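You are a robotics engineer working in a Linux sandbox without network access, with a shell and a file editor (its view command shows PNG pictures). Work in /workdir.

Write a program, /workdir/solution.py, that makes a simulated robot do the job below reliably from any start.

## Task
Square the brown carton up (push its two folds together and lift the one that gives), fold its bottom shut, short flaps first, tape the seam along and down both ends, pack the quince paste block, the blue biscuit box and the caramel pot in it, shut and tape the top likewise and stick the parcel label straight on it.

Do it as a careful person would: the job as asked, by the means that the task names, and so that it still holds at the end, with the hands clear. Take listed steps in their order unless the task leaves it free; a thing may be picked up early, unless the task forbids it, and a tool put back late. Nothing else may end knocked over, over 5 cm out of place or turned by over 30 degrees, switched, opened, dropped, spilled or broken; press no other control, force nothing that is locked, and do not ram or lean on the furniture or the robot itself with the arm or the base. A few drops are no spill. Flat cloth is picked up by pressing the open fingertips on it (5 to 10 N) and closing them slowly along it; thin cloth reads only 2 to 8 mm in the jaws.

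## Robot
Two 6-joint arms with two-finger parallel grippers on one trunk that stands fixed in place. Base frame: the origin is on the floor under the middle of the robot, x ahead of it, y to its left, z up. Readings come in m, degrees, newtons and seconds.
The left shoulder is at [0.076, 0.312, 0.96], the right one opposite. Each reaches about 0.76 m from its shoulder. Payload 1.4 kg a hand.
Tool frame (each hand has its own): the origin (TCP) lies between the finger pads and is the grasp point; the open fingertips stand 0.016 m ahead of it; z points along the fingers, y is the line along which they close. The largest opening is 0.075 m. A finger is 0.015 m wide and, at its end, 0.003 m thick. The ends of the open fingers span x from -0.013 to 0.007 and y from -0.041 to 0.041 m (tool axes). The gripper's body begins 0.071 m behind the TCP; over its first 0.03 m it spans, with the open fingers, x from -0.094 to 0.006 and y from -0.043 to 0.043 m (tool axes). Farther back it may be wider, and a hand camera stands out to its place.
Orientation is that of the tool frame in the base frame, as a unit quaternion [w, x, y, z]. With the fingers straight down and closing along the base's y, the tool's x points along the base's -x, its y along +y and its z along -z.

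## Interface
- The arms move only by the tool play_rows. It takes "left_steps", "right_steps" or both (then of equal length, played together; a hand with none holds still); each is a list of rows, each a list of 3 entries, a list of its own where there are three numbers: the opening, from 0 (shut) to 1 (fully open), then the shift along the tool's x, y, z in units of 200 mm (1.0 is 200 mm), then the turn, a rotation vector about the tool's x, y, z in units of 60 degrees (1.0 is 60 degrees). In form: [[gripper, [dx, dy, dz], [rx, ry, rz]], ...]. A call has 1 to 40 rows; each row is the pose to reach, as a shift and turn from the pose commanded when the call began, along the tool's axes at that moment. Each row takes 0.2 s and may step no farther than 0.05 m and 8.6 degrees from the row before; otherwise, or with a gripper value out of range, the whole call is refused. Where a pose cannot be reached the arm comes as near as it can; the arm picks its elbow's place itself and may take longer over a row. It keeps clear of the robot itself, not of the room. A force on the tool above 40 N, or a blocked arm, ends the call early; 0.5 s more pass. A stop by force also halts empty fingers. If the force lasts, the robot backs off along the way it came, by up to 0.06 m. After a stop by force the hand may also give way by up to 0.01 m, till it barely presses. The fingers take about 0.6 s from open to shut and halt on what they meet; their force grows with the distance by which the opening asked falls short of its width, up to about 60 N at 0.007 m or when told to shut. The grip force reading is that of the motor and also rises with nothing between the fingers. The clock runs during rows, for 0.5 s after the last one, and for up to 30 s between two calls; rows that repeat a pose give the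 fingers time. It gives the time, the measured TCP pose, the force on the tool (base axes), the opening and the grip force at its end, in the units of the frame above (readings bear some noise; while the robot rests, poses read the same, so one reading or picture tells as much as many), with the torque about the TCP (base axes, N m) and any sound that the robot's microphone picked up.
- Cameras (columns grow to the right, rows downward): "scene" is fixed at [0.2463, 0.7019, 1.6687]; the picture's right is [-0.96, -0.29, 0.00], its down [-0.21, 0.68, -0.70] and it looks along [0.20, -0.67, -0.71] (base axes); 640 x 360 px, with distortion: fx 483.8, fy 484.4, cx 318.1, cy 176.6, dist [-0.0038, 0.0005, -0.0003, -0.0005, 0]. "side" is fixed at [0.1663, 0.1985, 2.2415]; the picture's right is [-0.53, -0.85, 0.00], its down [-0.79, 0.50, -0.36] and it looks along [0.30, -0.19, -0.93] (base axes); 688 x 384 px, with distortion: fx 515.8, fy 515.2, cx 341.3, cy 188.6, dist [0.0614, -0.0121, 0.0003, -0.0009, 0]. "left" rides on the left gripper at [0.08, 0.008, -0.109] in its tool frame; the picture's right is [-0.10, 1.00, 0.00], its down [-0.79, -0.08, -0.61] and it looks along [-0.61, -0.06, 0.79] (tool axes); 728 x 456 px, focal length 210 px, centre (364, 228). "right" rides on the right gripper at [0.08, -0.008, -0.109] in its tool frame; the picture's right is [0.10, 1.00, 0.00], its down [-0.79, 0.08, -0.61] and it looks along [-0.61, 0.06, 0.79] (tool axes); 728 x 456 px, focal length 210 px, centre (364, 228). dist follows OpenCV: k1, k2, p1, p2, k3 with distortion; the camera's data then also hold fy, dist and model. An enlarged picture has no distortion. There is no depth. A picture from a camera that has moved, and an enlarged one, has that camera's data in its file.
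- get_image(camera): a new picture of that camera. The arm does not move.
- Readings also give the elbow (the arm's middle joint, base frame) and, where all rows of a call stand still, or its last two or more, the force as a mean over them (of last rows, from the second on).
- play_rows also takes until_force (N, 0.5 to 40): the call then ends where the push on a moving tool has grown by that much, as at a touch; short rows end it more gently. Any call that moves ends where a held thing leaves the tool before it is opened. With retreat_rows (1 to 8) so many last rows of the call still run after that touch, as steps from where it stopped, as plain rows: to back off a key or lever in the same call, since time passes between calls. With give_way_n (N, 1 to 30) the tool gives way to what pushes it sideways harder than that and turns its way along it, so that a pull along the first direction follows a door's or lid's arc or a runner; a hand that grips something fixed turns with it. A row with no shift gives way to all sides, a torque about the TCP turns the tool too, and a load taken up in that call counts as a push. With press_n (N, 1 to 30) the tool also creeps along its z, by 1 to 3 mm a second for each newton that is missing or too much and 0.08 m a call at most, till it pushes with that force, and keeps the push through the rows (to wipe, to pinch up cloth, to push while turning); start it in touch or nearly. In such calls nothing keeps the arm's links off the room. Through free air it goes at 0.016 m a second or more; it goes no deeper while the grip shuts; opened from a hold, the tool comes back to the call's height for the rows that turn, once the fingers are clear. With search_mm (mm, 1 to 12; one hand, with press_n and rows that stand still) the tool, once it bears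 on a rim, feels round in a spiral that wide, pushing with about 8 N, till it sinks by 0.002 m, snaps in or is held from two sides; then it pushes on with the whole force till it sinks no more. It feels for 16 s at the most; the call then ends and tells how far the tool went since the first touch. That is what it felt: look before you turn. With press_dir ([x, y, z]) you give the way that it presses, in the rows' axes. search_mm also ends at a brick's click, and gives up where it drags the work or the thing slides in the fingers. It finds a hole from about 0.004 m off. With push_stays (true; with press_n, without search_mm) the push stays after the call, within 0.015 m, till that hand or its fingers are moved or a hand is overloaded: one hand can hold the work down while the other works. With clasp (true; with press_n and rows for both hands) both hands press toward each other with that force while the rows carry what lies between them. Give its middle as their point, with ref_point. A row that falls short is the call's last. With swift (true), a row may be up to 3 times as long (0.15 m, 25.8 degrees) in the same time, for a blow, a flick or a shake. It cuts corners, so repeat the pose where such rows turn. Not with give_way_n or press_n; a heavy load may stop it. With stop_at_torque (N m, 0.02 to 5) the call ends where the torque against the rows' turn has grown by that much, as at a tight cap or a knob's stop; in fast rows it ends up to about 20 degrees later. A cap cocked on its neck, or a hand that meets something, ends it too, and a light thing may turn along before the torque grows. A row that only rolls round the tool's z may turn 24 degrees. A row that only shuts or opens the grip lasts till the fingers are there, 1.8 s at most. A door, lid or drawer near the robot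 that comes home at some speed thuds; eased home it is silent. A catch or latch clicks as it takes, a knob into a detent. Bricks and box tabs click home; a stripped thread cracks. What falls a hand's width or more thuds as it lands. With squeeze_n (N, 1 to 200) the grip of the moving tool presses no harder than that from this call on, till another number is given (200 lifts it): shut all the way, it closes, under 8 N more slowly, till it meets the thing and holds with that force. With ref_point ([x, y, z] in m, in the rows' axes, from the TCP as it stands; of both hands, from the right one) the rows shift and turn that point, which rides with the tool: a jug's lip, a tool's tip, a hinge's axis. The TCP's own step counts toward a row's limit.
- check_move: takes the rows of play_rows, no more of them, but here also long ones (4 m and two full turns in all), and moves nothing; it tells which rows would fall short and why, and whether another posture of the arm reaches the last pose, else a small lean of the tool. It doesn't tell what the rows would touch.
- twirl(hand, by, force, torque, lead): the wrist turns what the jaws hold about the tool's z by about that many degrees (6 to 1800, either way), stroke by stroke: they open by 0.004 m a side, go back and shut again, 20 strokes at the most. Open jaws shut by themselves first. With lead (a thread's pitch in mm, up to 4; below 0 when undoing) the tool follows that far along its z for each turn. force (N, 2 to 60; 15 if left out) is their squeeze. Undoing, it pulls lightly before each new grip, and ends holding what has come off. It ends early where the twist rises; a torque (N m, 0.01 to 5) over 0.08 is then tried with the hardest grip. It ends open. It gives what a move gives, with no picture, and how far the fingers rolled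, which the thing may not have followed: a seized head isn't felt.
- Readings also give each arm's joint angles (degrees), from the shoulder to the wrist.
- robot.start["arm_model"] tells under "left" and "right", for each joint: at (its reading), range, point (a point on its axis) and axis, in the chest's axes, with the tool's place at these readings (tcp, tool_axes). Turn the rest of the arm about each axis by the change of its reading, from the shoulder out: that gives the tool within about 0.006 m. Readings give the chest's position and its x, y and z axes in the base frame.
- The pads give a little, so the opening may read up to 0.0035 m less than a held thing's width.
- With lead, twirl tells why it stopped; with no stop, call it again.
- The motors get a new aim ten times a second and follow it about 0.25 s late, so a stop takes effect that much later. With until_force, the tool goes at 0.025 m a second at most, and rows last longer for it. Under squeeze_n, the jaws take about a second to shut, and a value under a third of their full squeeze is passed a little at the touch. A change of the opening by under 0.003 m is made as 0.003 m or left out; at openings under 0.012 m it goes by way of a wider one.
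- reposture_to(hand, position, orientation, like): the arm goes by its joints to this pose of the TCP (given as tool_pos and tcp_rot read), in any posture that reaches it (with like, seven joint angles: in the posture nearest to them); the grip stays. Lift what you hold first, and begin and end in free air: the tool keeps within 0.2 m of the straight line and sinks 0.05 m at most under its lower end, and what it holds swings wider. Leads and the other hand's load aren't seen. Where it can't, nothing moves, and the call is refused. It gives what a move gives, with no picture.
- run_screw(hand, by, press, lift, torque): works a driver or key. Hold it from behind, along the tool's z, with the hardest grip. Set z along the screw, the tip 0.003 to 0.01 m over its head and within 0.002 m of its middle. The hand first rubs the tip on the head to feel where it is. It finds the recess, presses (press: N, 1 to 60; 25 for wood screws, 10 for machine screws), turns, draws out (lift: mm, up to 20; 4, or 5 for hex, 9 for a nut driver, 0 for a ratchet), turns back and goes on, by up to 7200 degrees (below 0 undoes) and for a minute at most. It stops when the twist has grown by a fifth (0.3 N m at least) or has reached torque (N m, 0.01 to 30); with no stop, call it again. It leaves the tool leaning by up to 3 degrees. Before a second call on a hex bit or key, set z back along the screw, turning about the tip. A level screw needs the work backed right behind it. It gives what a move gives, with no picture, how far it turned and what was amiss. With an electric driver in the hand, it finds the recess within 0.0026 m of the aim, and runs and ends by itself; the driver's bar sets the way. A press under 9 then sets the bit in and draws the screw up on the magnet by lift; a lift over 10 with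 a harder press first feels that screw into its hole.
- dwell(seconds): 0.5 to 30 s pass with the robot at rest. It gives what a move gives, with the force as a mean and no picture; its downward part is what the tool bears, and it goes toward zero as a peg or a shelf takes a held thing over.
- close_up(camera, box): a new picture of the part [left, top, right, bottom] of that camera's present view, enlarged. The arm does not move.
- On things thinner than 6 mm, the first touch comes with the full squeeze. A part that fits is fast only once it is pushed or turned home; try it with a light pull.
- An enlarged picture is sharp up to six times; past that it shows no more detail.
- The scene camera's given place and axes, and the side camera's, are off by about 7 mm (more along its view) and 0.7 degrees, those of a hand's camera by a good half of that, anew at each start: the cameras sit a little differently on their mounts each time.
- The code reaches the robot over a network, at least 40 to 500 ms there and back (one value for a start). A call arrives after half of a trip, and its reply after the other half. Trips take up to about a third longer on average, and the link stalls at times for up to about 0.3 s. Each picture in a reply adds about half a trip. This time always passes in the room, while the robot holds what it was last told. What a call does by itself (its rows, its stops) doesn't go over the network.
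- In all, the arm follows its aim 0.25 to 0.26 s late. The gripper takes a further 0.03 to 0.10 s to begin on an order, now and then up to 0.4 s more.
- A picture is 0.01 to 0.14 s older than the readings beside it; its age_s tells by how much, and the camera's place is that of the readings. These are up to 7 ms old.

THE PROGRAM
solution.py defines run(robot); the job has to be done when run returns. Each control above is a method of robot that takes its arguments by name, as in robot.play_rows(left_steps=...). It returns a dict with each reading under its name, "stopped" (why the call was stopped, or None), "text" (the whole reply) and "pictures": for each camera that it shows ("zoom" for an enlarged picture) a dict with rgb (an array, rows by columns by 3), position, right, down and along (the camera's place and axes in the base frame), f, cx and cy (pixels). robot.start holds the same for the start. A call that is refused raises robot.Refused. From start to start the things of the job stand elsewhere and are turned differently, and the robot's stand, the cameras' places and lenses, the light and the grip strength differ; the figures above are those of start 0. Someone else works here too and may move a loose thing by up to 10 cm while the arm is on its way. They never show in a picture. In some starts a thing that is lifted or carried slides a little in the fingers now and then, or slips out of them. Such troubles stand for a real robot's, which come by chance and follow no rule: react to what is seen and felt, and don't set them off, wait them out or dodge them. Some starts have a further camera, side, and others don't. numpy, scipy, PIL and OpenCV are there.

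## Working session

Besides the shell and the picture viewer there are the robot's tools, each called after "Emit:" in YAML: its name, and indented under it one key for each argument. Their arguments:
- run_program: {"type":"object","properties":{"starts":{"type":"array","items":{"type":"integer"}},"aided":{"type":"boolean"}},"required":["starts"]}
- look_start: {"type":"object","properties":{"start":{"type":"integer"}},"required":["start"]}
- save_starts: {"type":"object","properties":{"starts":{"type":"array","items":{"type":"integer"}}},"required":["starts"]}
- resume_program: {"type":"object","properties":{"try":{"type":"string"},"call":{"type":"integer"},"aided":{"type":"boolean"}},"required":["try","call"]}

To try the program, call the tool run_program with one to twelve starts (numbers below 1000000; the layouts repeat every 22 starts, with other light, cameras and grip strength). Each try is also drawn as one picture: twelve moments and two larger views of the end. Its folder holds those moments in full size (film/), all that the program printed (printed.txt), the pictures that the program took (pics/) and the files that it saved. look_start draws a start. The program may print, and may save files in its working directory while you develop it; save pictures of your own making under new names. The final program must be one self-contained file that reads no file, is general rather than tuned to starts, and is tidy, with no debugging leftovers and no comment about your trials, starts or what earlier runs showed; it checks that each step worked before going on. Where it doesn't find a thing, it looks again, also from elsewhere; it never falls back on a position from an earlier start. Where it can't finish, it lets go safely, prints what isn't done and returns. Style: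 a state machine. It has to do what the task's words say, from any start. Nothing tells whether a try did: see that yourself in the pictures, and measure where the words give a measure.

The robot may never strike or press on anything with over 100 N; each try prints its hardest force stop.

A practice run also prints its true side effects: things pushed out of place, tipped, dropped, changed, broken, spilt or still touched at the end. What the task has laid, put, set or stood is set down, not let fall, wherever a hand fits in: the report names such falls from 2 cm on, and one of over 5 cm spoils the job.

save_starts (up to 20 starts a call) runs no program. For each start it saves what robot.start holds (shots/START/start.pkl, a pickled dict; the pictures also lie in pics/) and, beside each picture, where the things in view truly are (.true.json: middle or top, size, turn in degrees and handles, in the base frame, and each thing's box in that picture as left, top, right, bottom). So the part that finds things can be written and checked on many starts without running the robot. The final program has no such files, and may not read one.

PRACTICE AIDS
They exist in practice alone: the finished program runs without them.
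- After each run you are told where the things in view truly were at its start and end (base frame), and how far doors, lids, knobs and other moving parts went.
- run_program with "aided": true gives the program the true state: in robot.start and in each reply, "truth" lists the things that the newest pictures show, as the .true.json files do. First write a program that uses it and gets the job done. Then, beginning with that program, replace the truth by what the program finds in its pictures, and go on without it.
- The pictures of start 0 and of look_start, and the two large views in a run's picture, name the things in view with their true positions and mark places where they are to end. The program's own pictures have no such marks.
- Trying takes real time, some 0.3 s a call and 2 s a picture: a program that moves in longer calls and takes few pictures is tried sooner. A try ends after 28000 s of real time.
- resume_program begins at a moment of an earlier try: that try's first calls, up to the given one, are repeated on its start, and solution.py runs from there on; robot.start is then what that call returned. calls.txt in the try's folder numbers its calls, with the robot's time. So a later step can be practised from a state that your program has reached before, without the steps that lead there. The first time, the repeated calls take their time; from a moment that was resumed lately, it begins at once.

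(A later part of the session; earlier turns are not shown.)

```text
truly, parts that move: brown carton front bottom flap turns from 90 (shut) to 0 (open) degrees: 0 at the start, 0 to 90.3 on the way, 90 at the end; brown carton left bottom flap turns from 90 (shut) to 0 (open) degrees: 0 at the start, -0.1 to 117 on the way, 89.7 at the end; brown carton back bottom flap turns from 90 (shut) to 0 (open) degrees: 0 at the start, -12.2 to 90.4 on the way, 90 at the end; brown carton left wall turns from 90 (shut) to 0 (open) degrees: 2 at the start, 2 to 135 on the way, 89.7 at the end; brown carton right bottom flap turns from 90 (shut) to 0 (open) degrees: -0 at the start, -0 to 117.5 on the way, 89.7 at the end; brown carton back wall turns from 90 (shut) to 0 (open) degrees: 178 at the start, 45 to 178 on the way, 90.3 at the end; brown carton right wall turns from 90 (shut) to 0 (open) degrees: 2 at the start, 2 to 135 on the way, 89.7 at the end; brown carton left top flap turns from 90 (shut) to 0 (open) degrees: 0 at the start, -74 to 117.4 on the way, 89.9 at the end
The job is done.

start 103: the program ran to its end; ended at 1065 s after 554 calls; force stops 0; side effects: none; picture: runs/113_start103/film.png
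truly, at the start (base frame, m): brown carton middle [0.504, -0.199, 0.742], turned -91.0 degrees; quince paste block middle [0.656, 0.097, 0.758], turned -137.0 degrees; brown carton inside top [0.459, -0.198, 0.813], turned -91.0 degrees; blue biscuit box middle [0.498, 0.011, 0.761], turned -131.0 degrees; caramel pot middle [0.545, 0.233, 0.764], turned -57.0 degrees; parcel label middle [0.708, -0.081, 0.815], turned -90.0 degrees; brown carton front bottom flap middle [0.417, -0.197, 0.742], turned to 0.0 degrees (shut 90.0, open 0.0); brown carton back bottom flap middle [0.414, -0.337, 0.751], turned to 0.0 degrees (shut 90.0, open 0.0); brown carton left bottom flap middle [0.422, -0.162, 0.748], turned to 0.0 degrees (shut 90.0, open 0.0); brown carton back wall middle [0.501, -0.339, 0.751], turned to 178.0 degrees (shut 90.0, open 0.0); brown carton left wall middle [0.504, -0.164, 0.748], turned to 2.0 degrees (shut 90.0, open 0.0); brown carton front top flap middle [0.59, -0.201, 0.742], turned to 0.0 degrees (shut 90.0, open 0.0); brown carton left top flap middle [0.587, -0.166, 0.748], turned to 0.0 degrees (shut 90.0, open 0.0); brown carton back top flap middle [0.587, -0.341, 0.751], turned to 0.0 degrees (shut 90.0, open 0.0); red tape gun middle [0.59, -0.517, 0.769], turned 7.0 degrees
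truly, at the end (base frame, m): brown carton middle [0.505, -0.105, 0.792], turned -9.0 degrees; quince paste block middle [0.514, -0.179, 0.806], turned -9.0 degrees; brown carton inside top [0.494, -0.175, 0.748], turned -9.0 degrees; blue biscuit box middle [0.521, -0.179, 0.768], turned 171.0 degrees; caramel pot middle [0.427, -0.169, 0.771], turned 167.0 degrees; parcel label middle [0.499, -0.15, 0.845], turned -99.0 degrees; brown carton left top flap middle [0.423, -0.164, 0.839], turned to 89.9 degrees (shut 90.0, open 0.0); brown carton back top flap middle [0.488, -0.211, 0.843], turned to 90.2 degrees (shut 90.0, open 0.0); brown carton back wall middle [0.482, -0.246, 0.792], turned to 90.0 degrees (shut 90.0, open 0.0); brown carton left wall middle [0.388, -0.159, 0.792], turned to 90.0 degrees (shut 90.0, open 0.0); brown carton front top flap middle [0.499, -0.14, 0.843], turned to 90.2 degrees (shut 90.0, open 0.0); brown carton right top flap middle [0.564, -0.187, 0.839], turned to 89.9 degrees (shut 90.0, open 0.0); brown carton left bottom flap middle [0.423, -0.164, 0.745], turned to 89.7 degrees (shut 90.0, open 0.0); brown carton back bottom flap middle [0.488, -0.211, 0.742], turned to 90.0 degrees (shut 90.0, open 0.0); brown carton right wall middle [0.599, -0.192, 0.792], turned to 90.0 degrees (shut 90.0, open 0.0); brown carton front bottom flap middle [0.499, -0.14, 0.742], turned to 90.0 degrees (shut 90.0, open 0.0)
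truly, parts that move: brown carton front bottom flap turns from 90 (shut) to 0 (open) degrees: 0 at the start, -0.9 to 90.4 on the way, 90 at the end; brown carton back bottom flap turns from 90 (shut) to 0 (open) degrees: 0 at the start, -12.8 to 90.4 on the way, 90 at the end; brown carton left bottom flap turns from 90 (shut) to 0 (open) degrees: 0 at the start, 0 to 117.6 on the way, 89.7 at the end; brown carton back wall turns from 90 (shut) to 0 (open) degrees: 178 at the start, 45 to 178 on the way, 90 at the end; brown carton left wall turns from 90 (shut) to 0 (open) degrees: 2 at the start, 2 to 135 on the way, 90 at the end; brown carton front top flap turns from 90 (shut) to 0 (open) degrees: 0 at the start, -21 to 90.4 on the way, 90.2 at the end; brown carton left top flap turns from 90 (shut) to 0 (open) degrees: 0 at the start, -79.3 to 117.7 on the way, 89.9 at the end; brown carton back top flap turns from 90 (shut) to 0 (open) degrees: 0 at the start, -16.5 to 90.4 on the way, 90.2 at the end
The job is done.

start 104: the program ran to its end; ended at 960 s after 533 calls; force stops 0; side effects: none; picture: runs/113_start104/film.png
truly, at the start (base frame, m): quince paste block middle [0.43, 0.005, 0.758], turned -6.0 degrees; brown carton inside top [0.504, -0.186, 0.813], turned -99.0 degrees; blue biscuit box middle [0.61, 0.052, 0.761], turned -167.0 degrees; caramel pot middle [0.384, 0.144, 0.764], turned 163.0 degrees; parcel label middle [0.715, 0.01, 0.815], turned -90.0 degrees; brown carton front bottom flap middle [0.463, -0.18, 0.742], turned to 0.0 degrees (shut 90.0, open 0.0); brown carton left bottom flap middle [0.472, -0.146, 0.748], turned to 0.0 degrees (shut 90.0, open 0.0); brown carton back bottom flap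 middle [0.442, -0.318, 0.751], turned to 0.0 degrees (shut 90.0, open 0.0); brown carton right bottom flap middle [0.441, -0.353, 0.744], turned to -0.0 degrees (shut 90.0, open 0.0); brown carton left wall middle [0.553, -0.158, 0.748], turned to 2.0 degrees (shut 90.0, open 0.0); brown carton back wall middle [0.527, -0.331, 0.751], turned to 178.0 degrees (shut 90.0, open 0.0); brown carton right wall middle [0.522, -0.366, 0.744], turned to 2.0 degrees (shut 90.0, open 0.0); brown carton left top flap middle [0.635, -0.17, 0.748], turned to 0.0 degrees (shut 90.0, open 0.0); brown carton front top flap middle [0.633, -0.205, 0.742], turned to 0.0 degrees (shut 90.0, open 0.0); brown carton back top flap middle [0.613, -0.344, 0.751], turned to 0.0 degrees (shut 90.0, open 0.0)
truly, at the end (base frame, m): brown carton middle [0.516, -0.118, 0.792], turned -12.0 degrees; quince paste block middle [0.523, -0.192, 0.806], turned 168.0 degrees; brown carton inside top [0.502, -0.188, 0.748], turned -12.0 degrees; blue biscuit box middle [0.529, -0.194, 0.768], turned -11.0 degrees; caramel pot middle [0.44, -0.178, 0.771], turned -179.0 degrees; parcel label middle [0.506, -0.165, 0.845], turned -102.0 degrees; brown carton left top flap middle [0.432, -0.174, 0.839], turned to 89.9 degrees (shut 90.0, open 0.0); brown carton back top flap middle [0.494, -0.224, 0.843], turned to 90.2 degrees (shut 90.0, open 0.0); brown carton left wall middle [0.397, -0.167, 0.792], turned to 89.9 degrees (shut 90.0, open 0.0); brown carton back wall middle [0.487, -0.259, 0.792], turned to 90.1 degrees (shut 90.0, open 0.0); brown carton front top flap middle [0.509, -0.153, 0.843], turned to 90.2 degrees (shut 90.0, open 0.0); brown carton right top flap middle [0.571, -0.202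, 0.839], turned to 89.9 degrees (shut 90.0, open 0.0); brown carton left bottom flap middle [0.432, -0.174, 0.745], turned to 89.7 degrees (shut 90.0, open 0.0); brown carton back bottom flap middle [0.494, -0.224, 0.742], turned to 90.0 degrees (shut 90.0, open 0.0); brown carton right wall middle [0.606, -0.21, 0.792], turned to 89.9 degrees (shut 90.0, open 0.0); brown carton front bottom flap middle [0.509, -0.153, 0.742], turned to 90.0 degrees (shut 90.0, open 0.0)
truly, parts that move: brown carton front bottom flap turns from 90 (shut) to 0 (open) degrees: 0 at the start, -1.5 to 90.4 on the way, 90 at the end; brown carton left bottom flap turns from 90 (shut) to 0 (open) degrees: 0 at the start, 0 to 117.6 on the way, 89.7 at the end; brown carton back bottom flap turns from 90 (shut) to 0 (open) degrees: 0 at the start, -12.9 to 90.4 on the way, 90 at the end; brown carton right bottom flap turns from 90 (shut) to 0 (open) degrees: -0 at the start, -0 to 117.6 on the way, 89.7 at the end; brown carton left wall turns from 90 (shut) to 0 (open) degrees: 2 at the start, 2 to 135 on the way, 89.9 at the end; brown carton back wall turns from 90 (shut) to 0 (open) degrees: 178 at the start, 45 to 178 on the way, 90.1 at the end; brown carton right wall turns from 90 (shut) to 0 (open) degrees: 2 at the start, 2 to 135 on the way, 89.9 at the end; brown carton left top flap turns from 90 (shut) to 0 (open) degrees: 0 at the start, -78.8 to 117.5 on the way, 89.9 at the end
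The job is done.

start 105: the program ran to its end; ended at 937 s after 570 calls; force stops 0; side effects: none; picture: runs/113_start105/film.png
truly, at the start (base frame, m): brown carton middle [0.452, -0.148, 0.742], turned -76.0 degrees; quince paste block middle [0.464, 0.109, 0.758], turned -156.0 degrees; brown carton inside top [0.409, -0.16, 0.813], turned -76.0 degrees; blue biscuit box middle [0.675, 0.213, 0.761], turned -93.0 degrees; caramel pot middle [0.479, 0.22, 0.764], turned 71.0 degrees; parcel label middle [0.67, 0.068, 0.815], turned -93.0 degrees; brown carton left bottom flap middle [0.364, -0.135, 0.748], turned to 0.0 degrees (shut 90.0, open 0.0); brown carton front bottom flap middle [0.369, -0.17, 0.742], turned to 0.0 degrees (shut 90.0, open 0.0); brown carton left wall middle [0.444, -0.114, 0.748], turned to 2.0 degrees (shut 90.0, open 0.0); brown carton back bottom flap middle [0.403, -0.305, 0.751], turned to 0.0 degrees (shut 90.0, open 0.0); brown carton left top flap middle [0.523, -0.094, 0.748], turned to 0.0 degrees (shut 90.0, open 0.0); brown carton front top flap middle [0.536, -0.127, 0.742], turned to 0.0 degrees (shut 90.0, open 0.0); brown carton back wall middle [0.487, -0.284, 0.751], turned to 178.0 degrees (shut 90.0, open 0.0); brown carton right wall middle [0.496, -0.318, 0.744], turned to 2.0 degrees (shut 90.0, open 0.0); brown carton back top flap middle [0.571, -0.263, 0.751], turned to 0.0 degrees (shut 90.0, open 0.0)
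truly, at the end (base frame, m): brown carton middle [0.5, -0.101, 0.792], turned -9.0 degrees; quince paste block middle [0.51, -0.174, 0.806], turned -9.0 degrees; brown carton inside top [0.489, -0.171, 0.748], turned -9.0 degrees; blue biscuit box middle [0.518, -0.178, 0.768], turned -8.0 degrees; caramel pot middle [0.43, -0.164, 0.771], turned 77.0 degrees; parcel label middle [0.495, -0.147, 0.845], turned -99.0 degrees; brown carton left top flap middle [0.419, -0.161, 0.839], turned to 89.9 degrees (shut 90.0, open 0.0); brown carton back top flap middle [0.485, -0.207, 0.843], turned to 90.2 degrees (shut 90.0, open 0.0); brown carton back wall middle [0.479, -0.243, 0.792], turned to 90.4 degrees (shut 90.0, open 0.0); brown carton left wall middle [0.384, -0.155, 0.792], turned to 89.6 degrees (shut 90.0, open 0.0); brown carton front top flap middle [0.495, -0.136, 0.843], turned to 90.2 degrees (shut 90.0, open 0.0); brown carton right top flap middle [0.56, -0.183, 0.839], turned to 89.9 degrees (shut 90.0, open 0.0); brown carton left bottom flap middle [0.419, -0.161, 0.745], turned to 89.7 degrees (shut 90.0, open 0.0); brown carton back bottom flap middle [0.485, -0.207, 0.742], turned to 90.0 degrees (shut 90.0, open 0.0); brown carton right wall middle [0.595, -0.188, 0.792], turned to 89.6 degrees (shut 90.0, open 0.0); brown carton front bottom flap middle [0.495, -0.136, 0.742], turned to 90.0 degrees (shut 90.0, open 0.0)
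truly, parts that move: brown carton left bottom flap turns from 90 (shut) to 0 (open) degrees: 0 at the start, 0 to 117.3 on the way, 89.7 at the end; brown carton front bottom flap turns from 90 (shut) to 0 (open) degrees: 0 at the start, -2.8 to 90.4 on the way, 90 at the end; brown carton left wall turns from 90 (shut) to 0 (open) degrees: 2 at the start, 2 to 135 on the way, 89.6 at the end; brown carton back bottom flap turns from 90 (shut) to 0 (open) degrees: 0 at the start, -11.3 to 90.4 on the way, 90 at the end; brown carton left top flap turns from 90 (shut) to 0 (open) degrees: 0 at the start, -74.9 to 117.7 on the way, 89.9 at the end; brown carton front top flap turns from 90 (shut) to 0 (open) degrees: 0 at the start, -20.2 to 90.4 on the way, 90.2 at the end; brown carton back wall turns from 90 (shut) to 0 (open) degrees: 178 at the start, 45 to 178 on the way, 90.4 at the end; brown carton right wall turns from 90 (shut) to 0 (open) degrees: 2 at the start, 2 to 135 on the way, 89.6 at the end
The job is done.

start 106: the program ran to its end; ended at 944 s after 555 calls; force stops 1, the hardest at 40 N; side effects: none; picture: runs/113_start106/film.png
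truly, at the start (base frame, m): brown carton middle [0.5, -0.276, 0.742], turned -76.0 degrees; quince paste block middle [0.38, -0.029, 0.758], turned 18.0 degrees; brown carton inside top [0.457, -0.287, 0.813], turned -76.0 degrees; blue biscuit box middle [0.501, -0.059, 0.761], turned -91.0 degrees; caramel pot middle [0.558, 0.065, 0.764], turned -84.0 degrees; parcel label middle [0.665, -0.085, 0.815], turned -72.0 degrees; brown carton left bottom flap middle [0.411, -0.263, 0.748], turned to 0.0 degrees (shut 90.0, open 0.0); brown carton front bottom flap middle [0.416, -0.298, 0.742], turned to 0.0 degrees (shut 90.0, open 0.0); brown carton left wall middle [0.491, -0.242, 0.748], turned to 2.0 degrees (shut 90.0, open 0.0); brown carton back bottom flap middle [0.451, -0.433, 0.751], turned to 0.0 degrees (shut 90.0, open 0.0); brown carton right bottom flap middle [0.463, -0.466, 0.744], turned to -0.0 degrees (shut 90.0, open 0.0); brown carton back wall middle [0.534, -0.412, 0.751], turned to 178.0 degrees (shut 90.0, open 0.0); brown carton left top flap middle [0.571, -0.222, 0.748], turned to 0.0 degrees (shut 90.0, open 0.0); brown carton front top flap middle [0.583, -0.255, 0.742], turned to 0.0 degrees (shut 90.0, open 0.0); brown carton right wall middle [0.543, -0.446, 0.744], turned to 2.0 degrees (shut 90.0, open 0.0); brown carton back top flap middle [0.618, -0.39, 0.751], turned to 0.0 degrees (shut 90.0, open 0.0)
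truly, at the end (base frame, m): brown carton middle [0.5, -0.138, 0.792], turned -13.0 degrees; quince paste block middle [0.5, -0.214, 0.806], turned 167.0 degrees; brown carton inside top [0.484, -0.208, 0.748], turned -13.0 degrees; blue biscuit box middle [0.529, -0.219, 0.769], turned 167.0 degrees; caramel pot middle [0.418, -0.199, 0.771], turned -171.0 degrees; parcel label middle [0.494, -0.183, 0.845], turned -103.0 degrees; brown carton left top flap middle [0.416, -0.192, 0.839], turned to 89.9 degrees (shut 90.0, open 0.0); brown carton back top flap middle [0.477, -0.244, 0.843], turned to 90.2 degrees (shut 90.0, open 0.0); brown carton left wall middle [0.381, -0.185, 0.792], turned to 89.5 degrees (shut 90.0, open 0.0); brown carton back wall middle [0.469, -0.279, 0.792], turned to 90.5 degrees (shut 90.0, open 0.0); brown carton front top flap middle [0.492, -0.173, 0.843], turned to 90.2 degrees (shut 90.0, open 0.0); brown carton right top flap middle [0.554, -0.225, 0.839], turned to 89.9 degrees (shut 90.0, open 0.0); brown carton left bottom flap middle [0.416, -0.192, 0.745], turned to 89.7 degrees (shut 90.0, open 0.0); brown carton back bottom flap middle [0.477, -0.244, 0.742], turned to 90.0 degrees (shut 90.0, open 0.0); brown carton right wall middle [0.589, -0.233, 0.792], turned to 89.5 degrees (shut 90.0, open 0.0); brown carton front bottom flap middle [0.492, -0.173, 0.742], turned to 90.0 degrees (shut 90.0, open 0.0)
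truly, parts that move: brown carton left bottom flap turns from 90 (shut) to 0 (open) degrees: 0 at the start, 0 to 117.3 on the way, 89.7 at the end; brown carton front bottom flap turns from 90 (shut) to 0 (open) degrees: 0 at the start, -1.1 to 90.4 on the way, 90 at the end; brown carton left wall turns from 90 (shut) to 0 (open) degrees: 2 at the start, 2 to 135 on the way, 89.5 at the end; brown carton back bottom flap turns from 90 (shut) to 0 (open) degrees: 0 at the start, -12 to 90.4 on the way, 90 at the end; brown carton right bottom flap turns from 90 (shut) to 0 (open) degrees: -0 at the start, -0 to 117.8 on the way, 89.7 at the end; brown carton back wall turns from 90 (shut) to 0 (open) degrees: 178 at the start, 45 to 178 on the way, 90.5 at the end; brown carton left top flap turns from 90 (shut) to 0 (open) degrees: 0 at the start, -68.4 to 117.9 on the way, 89.9 at the end; brown carton front top flap turns from 90 (shut) to 0 (open) degrees: 0 at the start, -18.8 to 90.4 on the way, 90.2 at the end
square: stopped in row 7 (left hand): the force on the tool passed its limit at 40 N (the readings are from after the stop); the commanded pose is now the measured one
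The job is done.

start 107: the program ran to its end; ended at 905 s after 503 calls; force stops 0; side effects: none; picture: runs/113_start107/film.png
truly, at the start (base frame, m): brown carton middle [0.425, -0.08, 0.742], turned -90.0 degrees; quince paste block middle [0.511, 0.296, 0.758], turned -148.0 degrees; brown carton inside top [0.38, -0.08, 0.813], turned -90.0 degrees; blue biscuit box middle [0.32, 0.164, 0.761], turned 138.0 degrees; caramel pot middle [0.375, 0.326, 0.764], turned -109.0 degrees; parcel label middle [0.615, 0.11, 0.815], turned -90.0 degrees; brown carton front bottom flap middle [0.339, -0.08, 0.742], turned to 0.0 degrees (shut 90.0, open 0.0); brown carton left bottom flap middle [0.343, -0.045, 0.748], turned to 0.0 degrees (shut 90.0, open 0.0); brown carton back bottom flap middle [0.339, -0.22, 0.751], turned to 0.0 degrees (shut 90.0, open 0.0); brown carton left wall middle [0.425, -0.045, 0.748], turned to 2.0 degrees (shut 90.0, open 0.0); brown carton back wall middle [0.425, -0.22, 0.751], turned to 178.0 degrees (shut 90.0, open 0.0); brown carton left top flap middle [0.507, -0.045, 0.748], turned to 0.0 degrees (shut 90.0, open 0.0); brown carton front top flap middle [0.511, -0.08, 0.742], turned to 0.0 degrees (shut 90.0, open 0.0); brown carton back top flap middle [0.511, -0.22, 0.751], turned to 0.0 degrees (shut 90.0, open 0.0); label feeder middle [0.641, 0.11, 0.777], turned -90.0 degrees; red tape gun middle [0.464, -0.466, 0.769], turned 10.0 degrees
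truly, at the end (base frame, m): brown carton middle [0.49, -0.138, 0.792], turned -13.0 degrees; quince paste block middle [0.494, -0.212, 0.806], turned -13.0 degrees; brown carton inside top [0.474, -0.208, 0.748], turned -13.0 degrees; blue biscuit box middle [0.505, -0.213, 0.768], turned -13.0 degrees; caramel pot middle [0.413, -0.195, 0.771], turned 132.0 degrees; parcel label middle [0.479, -0.18, 0.846], turned -103.0 degrees; brown carton left top flap middle [0.405, -0.192, 0.839], turned to 89.9 degrees (shut 90.0, open 0.0); brown carton back top flap middle [0.466, -0.244, 0.843], turned to 90.2 degrees (shut 90.0, open 0.0); brown carton back wall middle [0.458, -0.278, 0.792], turned to 90.5 degrees (shut 90.0, open 0.0); brown carton front top flap middle [0.482, -0.173, 0.843], turned to 90.2 degrees (shut 90.0, open 0.0); brown carton left wall middle [0.37, -0.184, 0.792], turned to 89.5 degrees (shut 90.0, open 0.0); brown carton right top flap middle [0.543, -0.225, 0.839], turned to 89.9 degrees (shut 90.0, open 0.0); red tape gun middle [0.462, -0.471, 0.769], turned 9.0 degrees; brown carton left bottom flap middle [0.405, -0.192, 0.745], turned to 89.7 degrees (shut 90.0, open 0.0); brown carton back bottom flap middle [0.466, -0.244, 0.742], turned to 90.0 degrees (shut 90.0, open 0.0); brown carton right wall middle [0.578, -0.233, 0.792], turned to 89.5 degrees (shut 90.0, open 0.0)
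truly, parts that move: brown carton front bottom flap turns from 90 (shut) to 0 (open) degrees: 0 at the start, -0.6 to 90.4 on the way, 90 at the end; brown carton left bottom flap turns from 90 (shut) to 0 (open) degrees: 0 at the start, 0 to 116.9 on the way, 89.7 at the end; brown carton back bottom flap turns from 90 (shut) to 0 (open) degrees: 0 at the start, -12.5 to 90.4 on the way, 90 at the end; brown carton left wall turns from 90 (shut) to 0 (open) degrees: 2 at the start, 2 to 135 on the way, 89.5 at the end; brown carton back wall turns from 90 (shut) to 0 (open) degrees: 178 at the start, 45 to 178 on the way, 90.5 at the end; brown carton left top flap turns from 90 (shut) to 0 (open) degrees: 0 at the start, -74.4 to 117.9 on the way, 89.9 at the end; brown carton front top flap turns from 90 (shut) to 0 (open) degrees: 0 at the start, -18.9 to 90.4 on the way, 90.2 at the end; brown carton back top flap turns from 90 (shut) to 0 (open) degrees: 0 at the start, -14.1 to 90.4 on the way, 90.2 at the end
The job is done.

start 108: the program ran to its end; ended at 1031 s after 522 calls; force stops 0; side effects: none; picture: runs/113_start108/film.png
truly, at the start (base frame, m): brown carton middle [0.493, -0.135, 0.742], turned -85.0 degrees; quince paste block middle [0.351, 0.084, 0.758], turned -114.0 degrees; brown carton inside top [0.448, -0.139, 0.813], turned -85.0 degrees; blue biscuit box middle [0.494, 0.097, 0.761], turned 32.0 degrees; caramel pot middle [0.385, 0.242, 0.764], turned -4.0 degrees; parcel label middle [0.63, 0.049, 0.815], turned -114.0 degrees; brown carton back bottom flap middle [0.42, -0.282, 0.751], turned to 0.0 degrees (shut 90.0, open 0.0); brown carton front bottom flap middle [0.407, -0.143, 0.742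], turned to 0.0 degrees (shut 90.0, open 0.0); brown carton left bottom flap middle [0.407, -0.108, 0.748], turned to 0.0 degrees (shut 90.0, open 0.0); brown carton right bottom flap middle [0.427, -0.317, 0.744], turned to -0.0 degrees (shut 90.0, open 0.0); brown carton back wall middle [0.506, -0.274, 0.751], turned to 178.0 degrees (shut 90.0, open 0.0); brown carton left wall middle [0.489, -0.1, 0.748], turned to 2.0 degrees (shut 90.0, open 0.0); brown carton right wall middle [0.509, -0.309, 0.744], turned to 2.0 degrees (shut 90.0, open 0.0); brown carton back top flap middle [0.592, -0.266, 0.751], turned to 0.0 degrees (shut 90.0, open 0.0); brown carton front top flap middle [0.579, -0.127, 0.742], turned to 0.0 degrees (shut 90.0, open 0.0); brown carton left top flap middle [0.571, -0.092, 0.748], turned to 0.0 degrees (shut 90.0, open 0.0)
truly, at the end (base frame, m): brown carton middle [0.516, -0.132, 0.792], turned -14.0 degrees; parcel label middle [0.505, -0.176, 0.845], turned -103.0 degrees; brown carton left top flap middle [0.43, -0.185, 0.839], turned to 89.9 degrees (shut 90.0, open 0.0); brown carton back top flap middle [0.492, -0.237, 0.843], turned to 90.2 degrees (shut 90.0, open 0.0); brown carton back wall middle [0.483, -0.272, 0.792], turned to 90.7 degrees (shut 90.0, open 0.0); brown carton left wall middle [0.395, -0.177, 0.792], turned to 89.3 degrees (shut 90.0, open 0.0); brown carton front top flap middle [0.507, -0.167, 0.843], turned to 90.2 degrees (shut 90.0, open 0.0); brown carton right top flap middle [0.568, -0.219, 0.839], turned to 89.9 degrees (shut 90.0, open 0.0); red tape gun middle [0.457, -0.52, 0.769], turned 4.0 degrees; brown carton right wall middle [0.603, -0.227, 0.792], turned to 89.3 degrees (shut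 90.0, open 0.0)
truly, parts that move: brown carton back bottom flap turns from 90 (shut) to 0 (open) degrees: 0 at the start, -12.4 to 90.4 on the way, 90 at the end; brown carton front bottom flap turns from 90 (shut) to 0 (open) degrees: 0 at the start, 0 to 90.4 on the way, 90 at the end; brown carton left bottom flap turns from 90 (shut) to 0 (open) degrees: 0 at the start, 0 to 117.3 on the way, 89.7 at the end; brown carton right bottom flap turns from 90 (shut) to 0 (open) degrees: -0 at the start, -0 to 117.4 on the way, 89.7 at the end; brown carton back wall turns from 90 (shut) to 0 (open) degrees: 178 at the start, 45 to 178 on the way, 90.7 at the end; brown carton left wall turns from 90 (shut) to 0 (open) degrees: 2 at the start, 2 to 135 on the way, 89.3 at the end; brown carton right wall turns from 90 (shut) to 0 (open) degrees: 2 at the start, 2 to 135 on the way, 89.3 at the end; brown carton back top flap turns from 90 (shut) to 0 (open) degrees: 0 at the start, -16.2 to 90.4 on the way, 90.2 at the end
The job is done.

start 109: the program ran to its end; ended at 885 s after 542 calls; force stops 0; side effects: none; picture: runs/113_start109/film.png
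truly, at the start (base frame, m): brown carton middle [0.455, -0.134, 0.742], turned -63.0 degrees; quince paste block middle [0.389, 0.071, 0.758], turned 145.0 degrees; brown carton inside top [0.415, -0.154, 0.813], turned -63.0 degrees; blue biscuit box middle [0.535, 0.156, 0.761], turned 152.0 degrees; caramel pot middle [0.389, 0.191, 0.764], turned -143.0 degrees; parcel label middle [0.668, 0.186, 0.815], turned -100.0 degrees; brown carton left bottom flap middle [0.366, -0.14, 0.748], turned to 0.0 degrees (shut 90.0, open 0.0); brown carton front bottom flap middle [0.378, -0.173, 0.742], turned to 0.0 degrees (shut 90.0, open 0.0); brown carton left wall middle [0.439, -0.103, 0.748], turned to 2.0 degrees (shut 90.0, open 0.0); brown carton back bottom flap middle [0.441, -0.298, 0.751], turned to 0.0 degrees (shut 90.0, open 0.0); brown carton back wall middle [0.518, -0.259, 0.751], turned to 178.0 degrees (shut 90.0, open 0.0); brown carton right bottom flap middle [0.46, -0.327, 0.744], turned to -0.0 degrees (shut 90.0, open 0.0); brown carton left top flap middle [0.513, -0.065, 0.748], turned to 0.0 degrees (shut 90.0, open 0.0); brown carton front top flap middle [0.532, -0.095, 0.742], turned to 0.0 degrees (shut 90.0, open 0.0); brown carton back top flap middle [0.595, -0.22, 0.751], turned to 0.0 degrees (shut 90.0, open 0.0); red tape gun middle [0.536, -0.507, 0.769], turned -4.0 degrees
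truly, at the end (base frame, m): brown carton middle [0.492, -0.106, 0.792], turned -9.0 degrees; quince paste block middle [0.507, -0.18, 0.806], turned -8.0 degrees; brown carton inside top [0.482, -0.176, 0.748], turned -9.0 degrees; blue biscuit box middle [0.511, -0.181, 0.768], turned -8.0 degrees; caramel pot middle [0.428, -0.169, 0.771], turned -136.0 degrees; parcel label middle [0.489, -0.148, 0.845], turned -98.0 degrees; brown carton left top flap middle [0.412, -0.166, 0.839], turned to 89.9 degrees (shut 90.0, open 0.0); brown carton back top flap middle [0.478, -0.213, 0.843], turned to 90.2 degrees (shut 90.0, open 0.0); brown carton back wall middle [0.473, -0.248, 0.792], turned to 90.7 degrees (shut 90.0, open 0.0); brown carton left wall middle [0.377, -0.161, 0.792], turned to 89.3 degrees (shut 90.0, open 0.0); brown carton front top flap middle [0.487, -0.141, 0.843], turned to 90.2 degrees (shut 90.0, open 0.0); brown carton right top flap middle [0.553, -0.188, 0.839], turned to 89.9 degrees (shut 90.0, open 0.0); brown carton left bottom flap middle [0.412, -0.166, 0.745], turned to 89.7 degrees (shut 90.0, open 0.0); brown carton back bottom flap middle [0.478, -0.213, 0.742], turned to 90.0 degrees (shut 90.0, open 0.0); brown carton right wall middle [0.588, -0.193, 0.792], turned to 89.3 degrees (shut 90.0, open 0.0); brown carton front bottom flap middle [0.487, -0.141, 0.742], turned to 90.0 degrees (shut 90.0, open 0.0)
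truly, parts that move: brown carton left bottom flap turns from 90 (shut) to 0 (open) degrees: 0 at the start, 0 to 114.7 on the way, 89.7 at the end; brown carton front bottom flap turns from 90 (shut) to 0 (open) degrees: 0 at the start, -0.2 to 90.4 on the way, 90 at the end; brown carton left wall turns from 90 (shut) to 0 (open) degrees: 2 at the start, 2 to 135 on the way, 89.3 at the end; brown carton back bottom flap turns from 90 (shut) to 0 (open) degrees: 0 at the start, -11.9 to 90.4 on the way, 90 at the end; brown carton back wall turns from 90 (shut) to 0 (open) degrees: 178 at the start, 45 to 178 on the way, 90.7 at the end; brown carton right bottom flap turns from 90 (shut) to 0 (open) degrees: -0 at the start, -0 to 117.8 on the way, 89.7 at the end; brown carton left top flap turns from 90 (shut) to 0 (open) degrees: 0 at the start, -74 to 117.8 on the way, 89.9 at the end; brown carton front top flap turns from 90 (shut) to 0 (open) degrees: 0 at the start, -20.1 to 90.4 on the way, 90.2 at the end
The job is done.

start 110: the program ran to its end; ended at 994 s after 519 calls; force stops 1, the hardest at 40 N; side effects: none; picture: runs/113_start110/film.png
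truly, at the start (base frame, m): brown carton middle [0.511, -0.118, 0.742], turned -80.0 degrees; quince paste block middle [0.629, 0.25, 0.758], turned 25.0 degrees; brown carton inside top [0.467, -0.125, 0.813], turned -80.0 degrees; blue biscuit box middle [0.497, 0.12, 0.761], turned -5.0 degrees; caramel pot middle [0.458, 0.241, 0.764], turned 73.0 degrees; parcel label middle [0.722, 0.029, 0.815], turned -103.0 degrees; brown carton left bottom flap middle [0.424, -0.097, 0.748], turned to 0.0 degrees (shut 90.0, open 0.0); brown carton front bottom flap middle [0.426, -0.132, 0.742], turned to 0.0 degrees (shut 90.0, open 0.0); brown carton back bottom flap middle [0.449, -0.27, 0.751], turned to 0.0 degrees (shut 90.0, open 0.0); brown carton left wall middle [0.505, -0.083, 0.748], turned to 2.0 degrees (shut 90.0, open 0.0); brown carton right bottom flap middle [0.459, -0.304, 0.744], turned to -0.0 degrees (shut 90.0, open 0.0); brown carton back wall middle [0.534, -0.256, 0.751], turned to 178.0 degrees (shut 90.0, open 0.0); brown carton right wall middle [0.54, -0.291, 0.744], turned to 2.0 degrees (shut 90.0, open 0.0); brown carton left top flap middle [0.586, -0.069, 0.748], turned to 0.0 degrees (shut 90.0, open 0.0); brown carton front top flap middle [0.596, -0.103, 0.742], turned to 0.0 degrees (shut 90.0, open 0.0); brown carton back top flap middle [0.62, -0.241, 0.751], turned to 0.0 degrees (shut 90.0, open 0.0)
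truly, at the end (base frame, m): brown carton middle [0.503, -0.103, 0.792], turned -8.0 degrees; quince paste block middle [0.519, -0.181, 0.807], turned 172.0 degrees; brown carton inside top [0.493, -0.174, 0.748], turned -8.0 degrees; blue biscuit box middle [0.522, -0.181, 0.768], turned 172.0 degrees; caramel pot middle [0.433, -0.169, 0.771], turned -25.0 degrees; parcel label middle [0.497, -0.145, 0.845], turned -98.0 degrees; brown carton left top flap middle [0.422, -0.164, 0.839], turned to 89.9 degrees (shut 90.0, open 0.0); brown carton back top flap middle [0.487, -0.21, 0.843], turned to 90.2 degrees (shut 90.0, open 0.0); brown carton back wall middle [0.482, -0.245, 0.792], turned to 90.0 degrees (shut 90.0, open 0.0); brown carton left wall middle [0.387, -0.159, 0.792], turned to 90.0 degrees (shut 90.0, open 0.0); brown carton front top flap middle [0.498, -0.138, 0.843], turned to 90.2 degrees (shut 90.0, open 0.0); brown carton right top flap middle [0.563, -0.184, 0.839], turned to 89.9 degrees (shut 90.0, open 0.0); brown carton left bottom flap middle [0.422, -0.164, 0.745], turned to 89.7 degrees (shut 90.0, open 0.0); brown carton back bottom flap middle [0.487, -0.21, 0.742], turned to 90.0 degrees (shut 90.0, open 0.0); brown carton right wall middle [0.598, -0.189, 0.792], turned to 90.0 degrees (shut 90.0, open 0.0); brown carton front bottom flap middle [0.498, -0.138, 0.742], turned to 90.0 degrees (shut 90.0, open 0.0)
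truly, parts that move: brown carton left bottom flap turns from 90 (shut) to 0 (open) degrees: 0 at the start, 0 to 117.1 on the way, 89.7 at the end; brown carton front bottom flap turns from 90 (shut) to 0 (open) degrees: 0 at the start, 0 to 90.4 on the way, 90 at the end; brown carton back bottom flap turns from 90 (shut) to 0 (open) degrees: 0 at the start, -11.7 to 90.4 on the way, 90 at the end; brown carton left wall turns from 90 (shut) to 0 (open) degrees: 2 at the start, 2 to 135 on the way, 90 at the end; brown carton right bottom flap turns from 90 (shut) to 0 (open) degrees: -0 at the start, -0 to 117.1 on the way, 89.7 at the end; brown carton back wall turns from 90 (shut) to 0 (open) degrees: 178 at the start, 45 to 178 on the way, 90 at the end; brown carton right wall turns from 90 (shut) to 0 (open) degrees: 2 at the start, 2 to 135 on the way, 90 at the end; brown carton left top flap turns from 90 (shut) to 0 (open) degrees: 0 at the start, -78.7 to 117.7 on the way, 89.9 at the end
second_flap: stopped in row 10 (left hand): the force on the tool passed its limit at 40 N (the readings are from after the stop); the commanded pose is now the measured one
The job is done.

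start 111: the program ran to its end; ended at 915 s after 555 calls; force stops 0; side effects: none; picture: runs/113_start111/film.png
truly, at the start (base frame, m): brown carton middle [0.447, -0.064, 0.742], turned -113.0 degrees; quince paste block middle [0.468, 0.321, 0.758], turned 143.0 degrees; brown carton inside top [0.406, -0.047, 0.813], turned -113.0 degrees; blue biscuit box middle [0.396, 0.164, 0.761], turned 11.0 degrees; caramel pot middle [0.505, 0.212, 0.764], turned -101.0 degrees; parcel label middle [0.624, 0.188, 0.815], turned -119.0 degrees; brown carton back bottom flap middle [0.313, -0.159, 0.751], turned to 0.0 degrees (shut 90.0, open 0.0); brown carton right bottom flap middle [0.302, -0.193, 0.744], turned to -0.0 degrees (shut 90.0, open 0.0); brown carton back wall middle [0.392, -0.193, 0.751], turned to 178.0 degrees (shut 90.0, open 0.0); brown carton front bottom flap middle [0.368, -0.03, 0.742], turned to 0.0 degrees (shut 90.0, open 0.0); brown carton right wall middle [0.378, -0.225, 0.744], turned to 2.0 degrees (shut 90.0, open 0.0); brown carton left bottom flap middle [0.385, 0.0, 0.748], turned to 0.0 degrees (shut 90.0, open 0.0); brown carton left wall middle [0.461, -0.032, 0.748], turned to 2.0 degrees (shut 90.0, open 0.0); brown carton back top flap middle [0.471, -0.227, 0.751], turned to 0.0 degrees (shut 90.0, open 0.0); brown carton right top flap middle [0.454, -0.258, 0.744], turned to -0.0 degrees (shut 90.0, open 0.0); brown carton front top flap middle [0.527, -0.098, 0.742], turned to 0.0 degrees (shut 90.0, open 0.0)
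truly, at the end (base frame, m): brown carton middle [0.507, -0.107, 0.792], turned -8.0 degrees; quince paste block middle [0.514, -0.181, 0.806], turned -7.0 degrees; brown carton inside top [0.497, -0.178, 0.748], turned -8.0 degrees; blue biscuit box middle [0.524, -0.182, 0.768], turned 172.0 degrees; caramel pot middle [0.434, -0.175, 0.771], turned 176.0 degrees; parcel label middle [0.508, -0.155, 0.845], turned -98.0 degrees; brown carton left top flap middle [0.427, -0.168, 0.839], turned to 89.9 degrees (shut 90.0, open 0.0); brown carton back top flap middle [0.492, -0.214, 0.843], turned to 90.2 degrees (shut 90.0, open 0.0); brown carton left wall middle [0.391, -0.164, 0.792], turned to 89.9 degrees (shut 90.0, open 0.0); brown carton back wall middle [0.488, -0.249, 0.792], turned to 90.1 degrees (shut 90.0, open 0.0); brown carton front top flap middle [0.502, -0.142, 0.843], turned to 90.2 degrees (shut 90.0, open 0.0); brown carton right top flap middle [0.568, -0.188, 0.839], turned to 89.9 degrees (shut 90.0, open 0.0); brown carton left bottom flap middle [0.427, -0.168, 0.745], turned to 89.7 degrees (shut 90.0, open 0.0); brown carton back bottom flap middle [0.492, -0.214, 0.742], turned to 90.0 degrees (shut 90.0, open 0.0); label feeder middle [0.647, 0.176, 0.777], turned -119.0 degrees; red tape gun middle [0.525, -0.512, 0.769], turned 8.0 degrees
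truly, parts that move: brown carton back bottom flap turns from 90 (shut) to 0 (open) degrees: 0 at the start, -12.5 to 90.4 on the way, 90 at the end; brown carton right bottom flap turns from 90 (shut) to 0 (open) degrees: -0 at the start, -0 to 117.5 on the way, 89.7 at the end; brown carton back wall turns from 90 (shut) to 0 (open) degrees: 178 at the start, 45 to 178 on the way, 90.1 at the end; brown carton front bottom flap turns from 90 (shut) to 0 (open) degrees: 0 at the start, -1 to 90.4 on the way, 90 at the end; brown carton right wall turns from 90 (shut) to 0 (open) degrees: 2 at the start, 2 to 135 on the way, 89.9 at the end; brown carton left bottom flap turns from 90 (shut) to 0 (open) degrees: 0 at the start, 0 to 118 on the way, 89.7 at the end; brown carton left wall turns from 90 (shut) to 0 (open) degrees: 2 at the start, 2 to 135 on the way, 89.9 at the end; brown carton back top flap turns from 90 (shut) to 0 (open) degrees: 0 at the start, -15.1 to 90.4 on the way, 90.2 at the end
The job is done.
```

View /workdir/runs/113_start100/film.png

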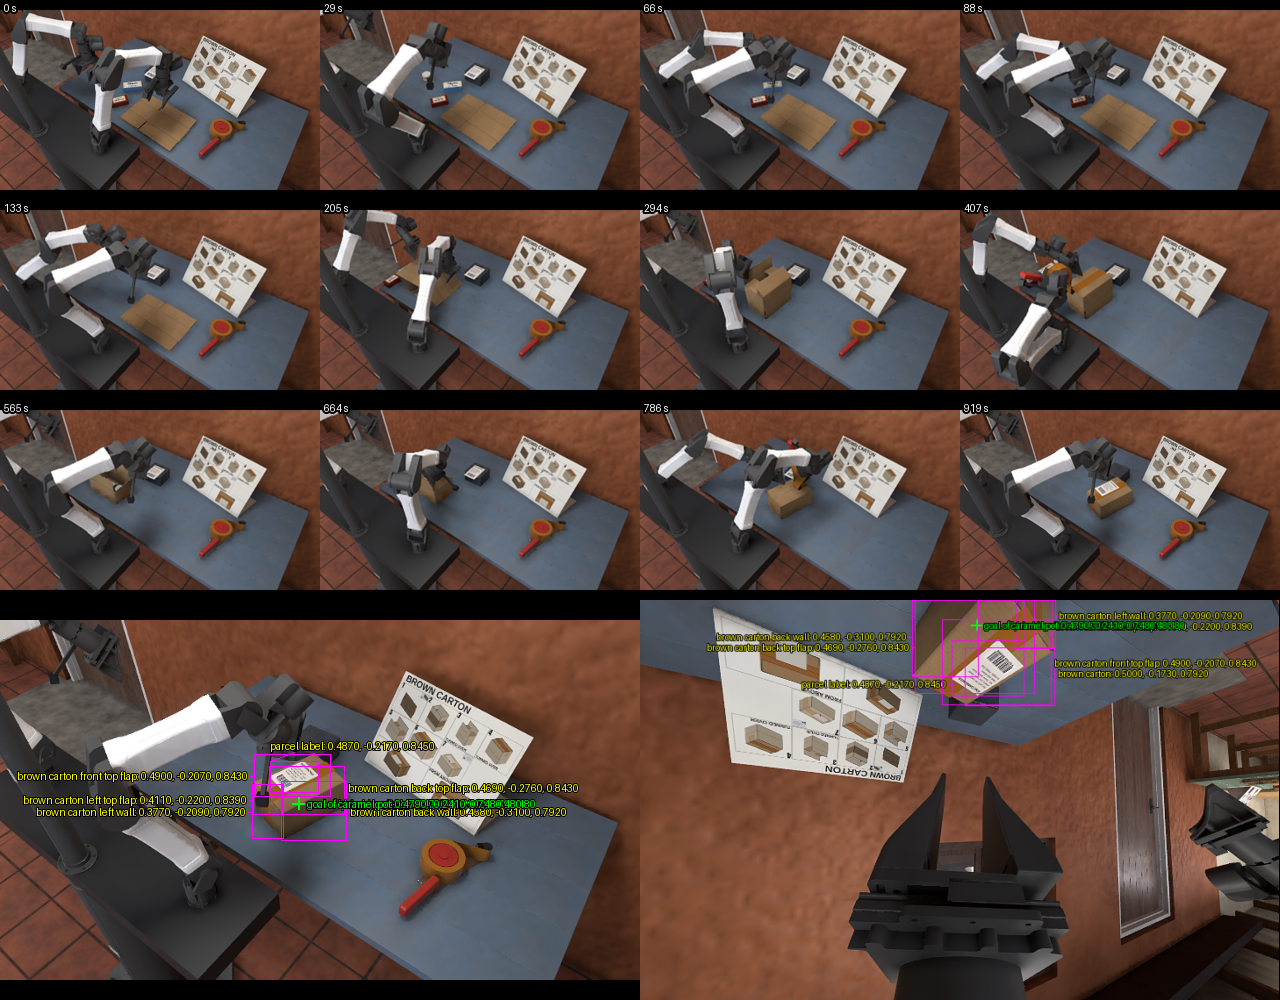

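```bash
cd /workdir; cp solution.py solution_113.py; cp -r src src_113; ls runs/113_start100 runs/113_start100/film; for s in 100 106 110 101; do echo == $s; grep -n -i -B3 -A2 "dwell" runs/113_start$s/calls.txt | tr '\n' '|' | cut -c1-1200; echo; done; head -5 runs/113_start100/calls.txt
```

```text
runs/113_start100:
calls.txt
film
film.png
pics
printed.txt
solution.py

runs/113_start100/film:
00_0s.png
01_29s.png
02_66s.png
03_88s.png
04_133s.png
05_205s.png
06_294s.png
07_407s.png
08_565s.png
09_664s.png
10_786s.png
11_919s.png
== 100
97-97 114.5 s get_image|98-98 114.6 s get_image|99-99 116.7 s play_rows|100:100 118.3 s dwell|101-101 119.1 s reposture_to|102-102 120.2 s play_rows|--|134-134 178.9 s play_rows|135-135 181.3 s play_rows|136-136 184.1 s play_rows|137:137 204.7 s dwell|138-138 209.4 s play_rows|139-139 211.8 s play_rows|--|169-169 262.9 s play_rows|170-170 266.9 s play_rows|171-171 270.1 s play_rows|172:172 273.6 s dwell|173-173 277.4 s play_rows|174-174 280.4 s play_rows|--|193-193 310.0 s play_rows|194-194 313.0 s play_rows|195-195 316.2 s play_rows|196:196 319.7 s dwell|197-197 324.1 s play_rows|198-198 326.9 s play_rows|--|409-409 642.5 s play_rows|410-410 646.2 s play_rows|411-411 649.4 s play_rows|412:412 653.0 s dwell|413-413 656.8 s play_rows|414-414 659.7 s play_rows|--|433-433 693.1 s play_rows|434-434 696.1 s play_rows|435-435 699.5 s play_rows|436:436 703.1 s dwell|437-437 708.1 s play_rows|438-438 711.8 s play_rows|

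== 106
113-113 143.9 s get_image|114-114 146.6 s play_rows|115-115 148.6 s play_rows|116:116 150.2 s dwell|117-117 151.0 s reposture_to|118-118 152.2 s play_rows|--|140-140 193.2 s play_rows|141-141 195.6 s play_rows|142-142 198.4 s play_rows|143:143 219.0 s dwell|144-144 223.8 s play_rows|145-145 226.2 s play_rows|--|177-177 280.4 s play_rows|178-178 284.6 s play_rows|179-179 287.8 s play_rows|180:180 291.4 s dwell|181-181 295.2 s play_rows|182-182 298.4 s play_rows|--|201-201 329.8 s play_rows|202-202 332.8 s play_rows|203-203 336.4 s play_rows|204:204 339.9 s dwell|205-205 344.7 s play_rows|206-206 347.9 s play_rows|--|416-416 672.9 s play_rows|417-417 676.7 s play_rows|418-418 679.9 s play_rows|419:419 683.5 s dwell|420-420 687.5 s play_rows|421-421 690.8 s play_rows|--|441-441 725.1 s play_rows|442-442 728.1 s play_rows|443-443 731.3 s play_rows|444:444 735.0 s dwell|445-445 739.8 s play_rows|446-446 743.4 s play_rows|

== 110
95-95 150.4 s play_rows|96-96 153.0 s play_rows|97-97 156.0 s play_rows|98:98 176.8 s dwell|99-99 181.8 s play_rows|100-100 184.4 s play_rows|--|133-133 246.1 s play_rows|134-134 250.3 s play_rows|135-135 253.7 s play_rows|136:136 257.5 s dwell|137-137 261.6 s play_rows|138-138 264.8 s play_rows|--|157-157 301.3 s play_rows|158-158 304.5 s play_rows|159-159 308.1 s play_rows|160:160 311.9 s dwell|161-161 317.0 s play_rows|162-162 320.6 s play_rows|--|373-373 689.0 s play_rows|374-374 692.9 s play_rows|375-375 696.6 s play_rows|376:376 700.5 s dwell|377-377 704.6 s play_rows|378-378 707.9 s play_rows|--|399-399 746.9 s play_rows|400-400 750.1 s play_rows|401-401 752.8 s play_rows|402:402 754.6 s dwell|403-403 755.5 s reposture_to|404-404 756.9 s play_rows|

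== 101
74-74 102.5 s play_rows|75-75 103.8 s play_rows|76-76 104.9 s play_rows|77:77 106.6 s dwell|78-78 107.6 s reposture_to|79-79 108.9 s play_rows|--|127-127 168.8 s play_rows|128-128 171.3 s play_rows|129-129 174.2 s play_rows|130:130 194.9 s dwell|131-131 199.9 s play_rows|132-132 202.5 s play_rows|--|165-165 262.1 s play_rows|166-166 266.2 s play_rows|167-167 269.6 s play_rows|168:168 273.2 s dwell|169-169 277.4 s play_rows|170-170 280.5 s play_rows|--|189-189 313.9 s play_rows|190-190 317.0 s play_rows|191-191 320.5 s play_rows|192:192 324.2 s dwell|193-193 328.9 s play_rows|194-194 332.3 s play_rows|--|419-419 700.5 s play_rows|420-420 704.5 s play_rows|421-421 708.0 s play_rows|422:422 711.7 s dwell|423-423 715.8 s play_rows|424-424 718.9 s play_rows|--|442-442 753.4 s play_rows|443-443 756.5 s play_rows|444-444 760.0 s play_rows|445:445 763.7 s dwell|446-446 768.7 s play_rows|447-447 772.2 s play_rows|

1 0.8 s reposture_to
2 1.6 s reposture_to
3 3.7 s play_rows
4 3.8 s get_image
5 3.9 s get_image
```

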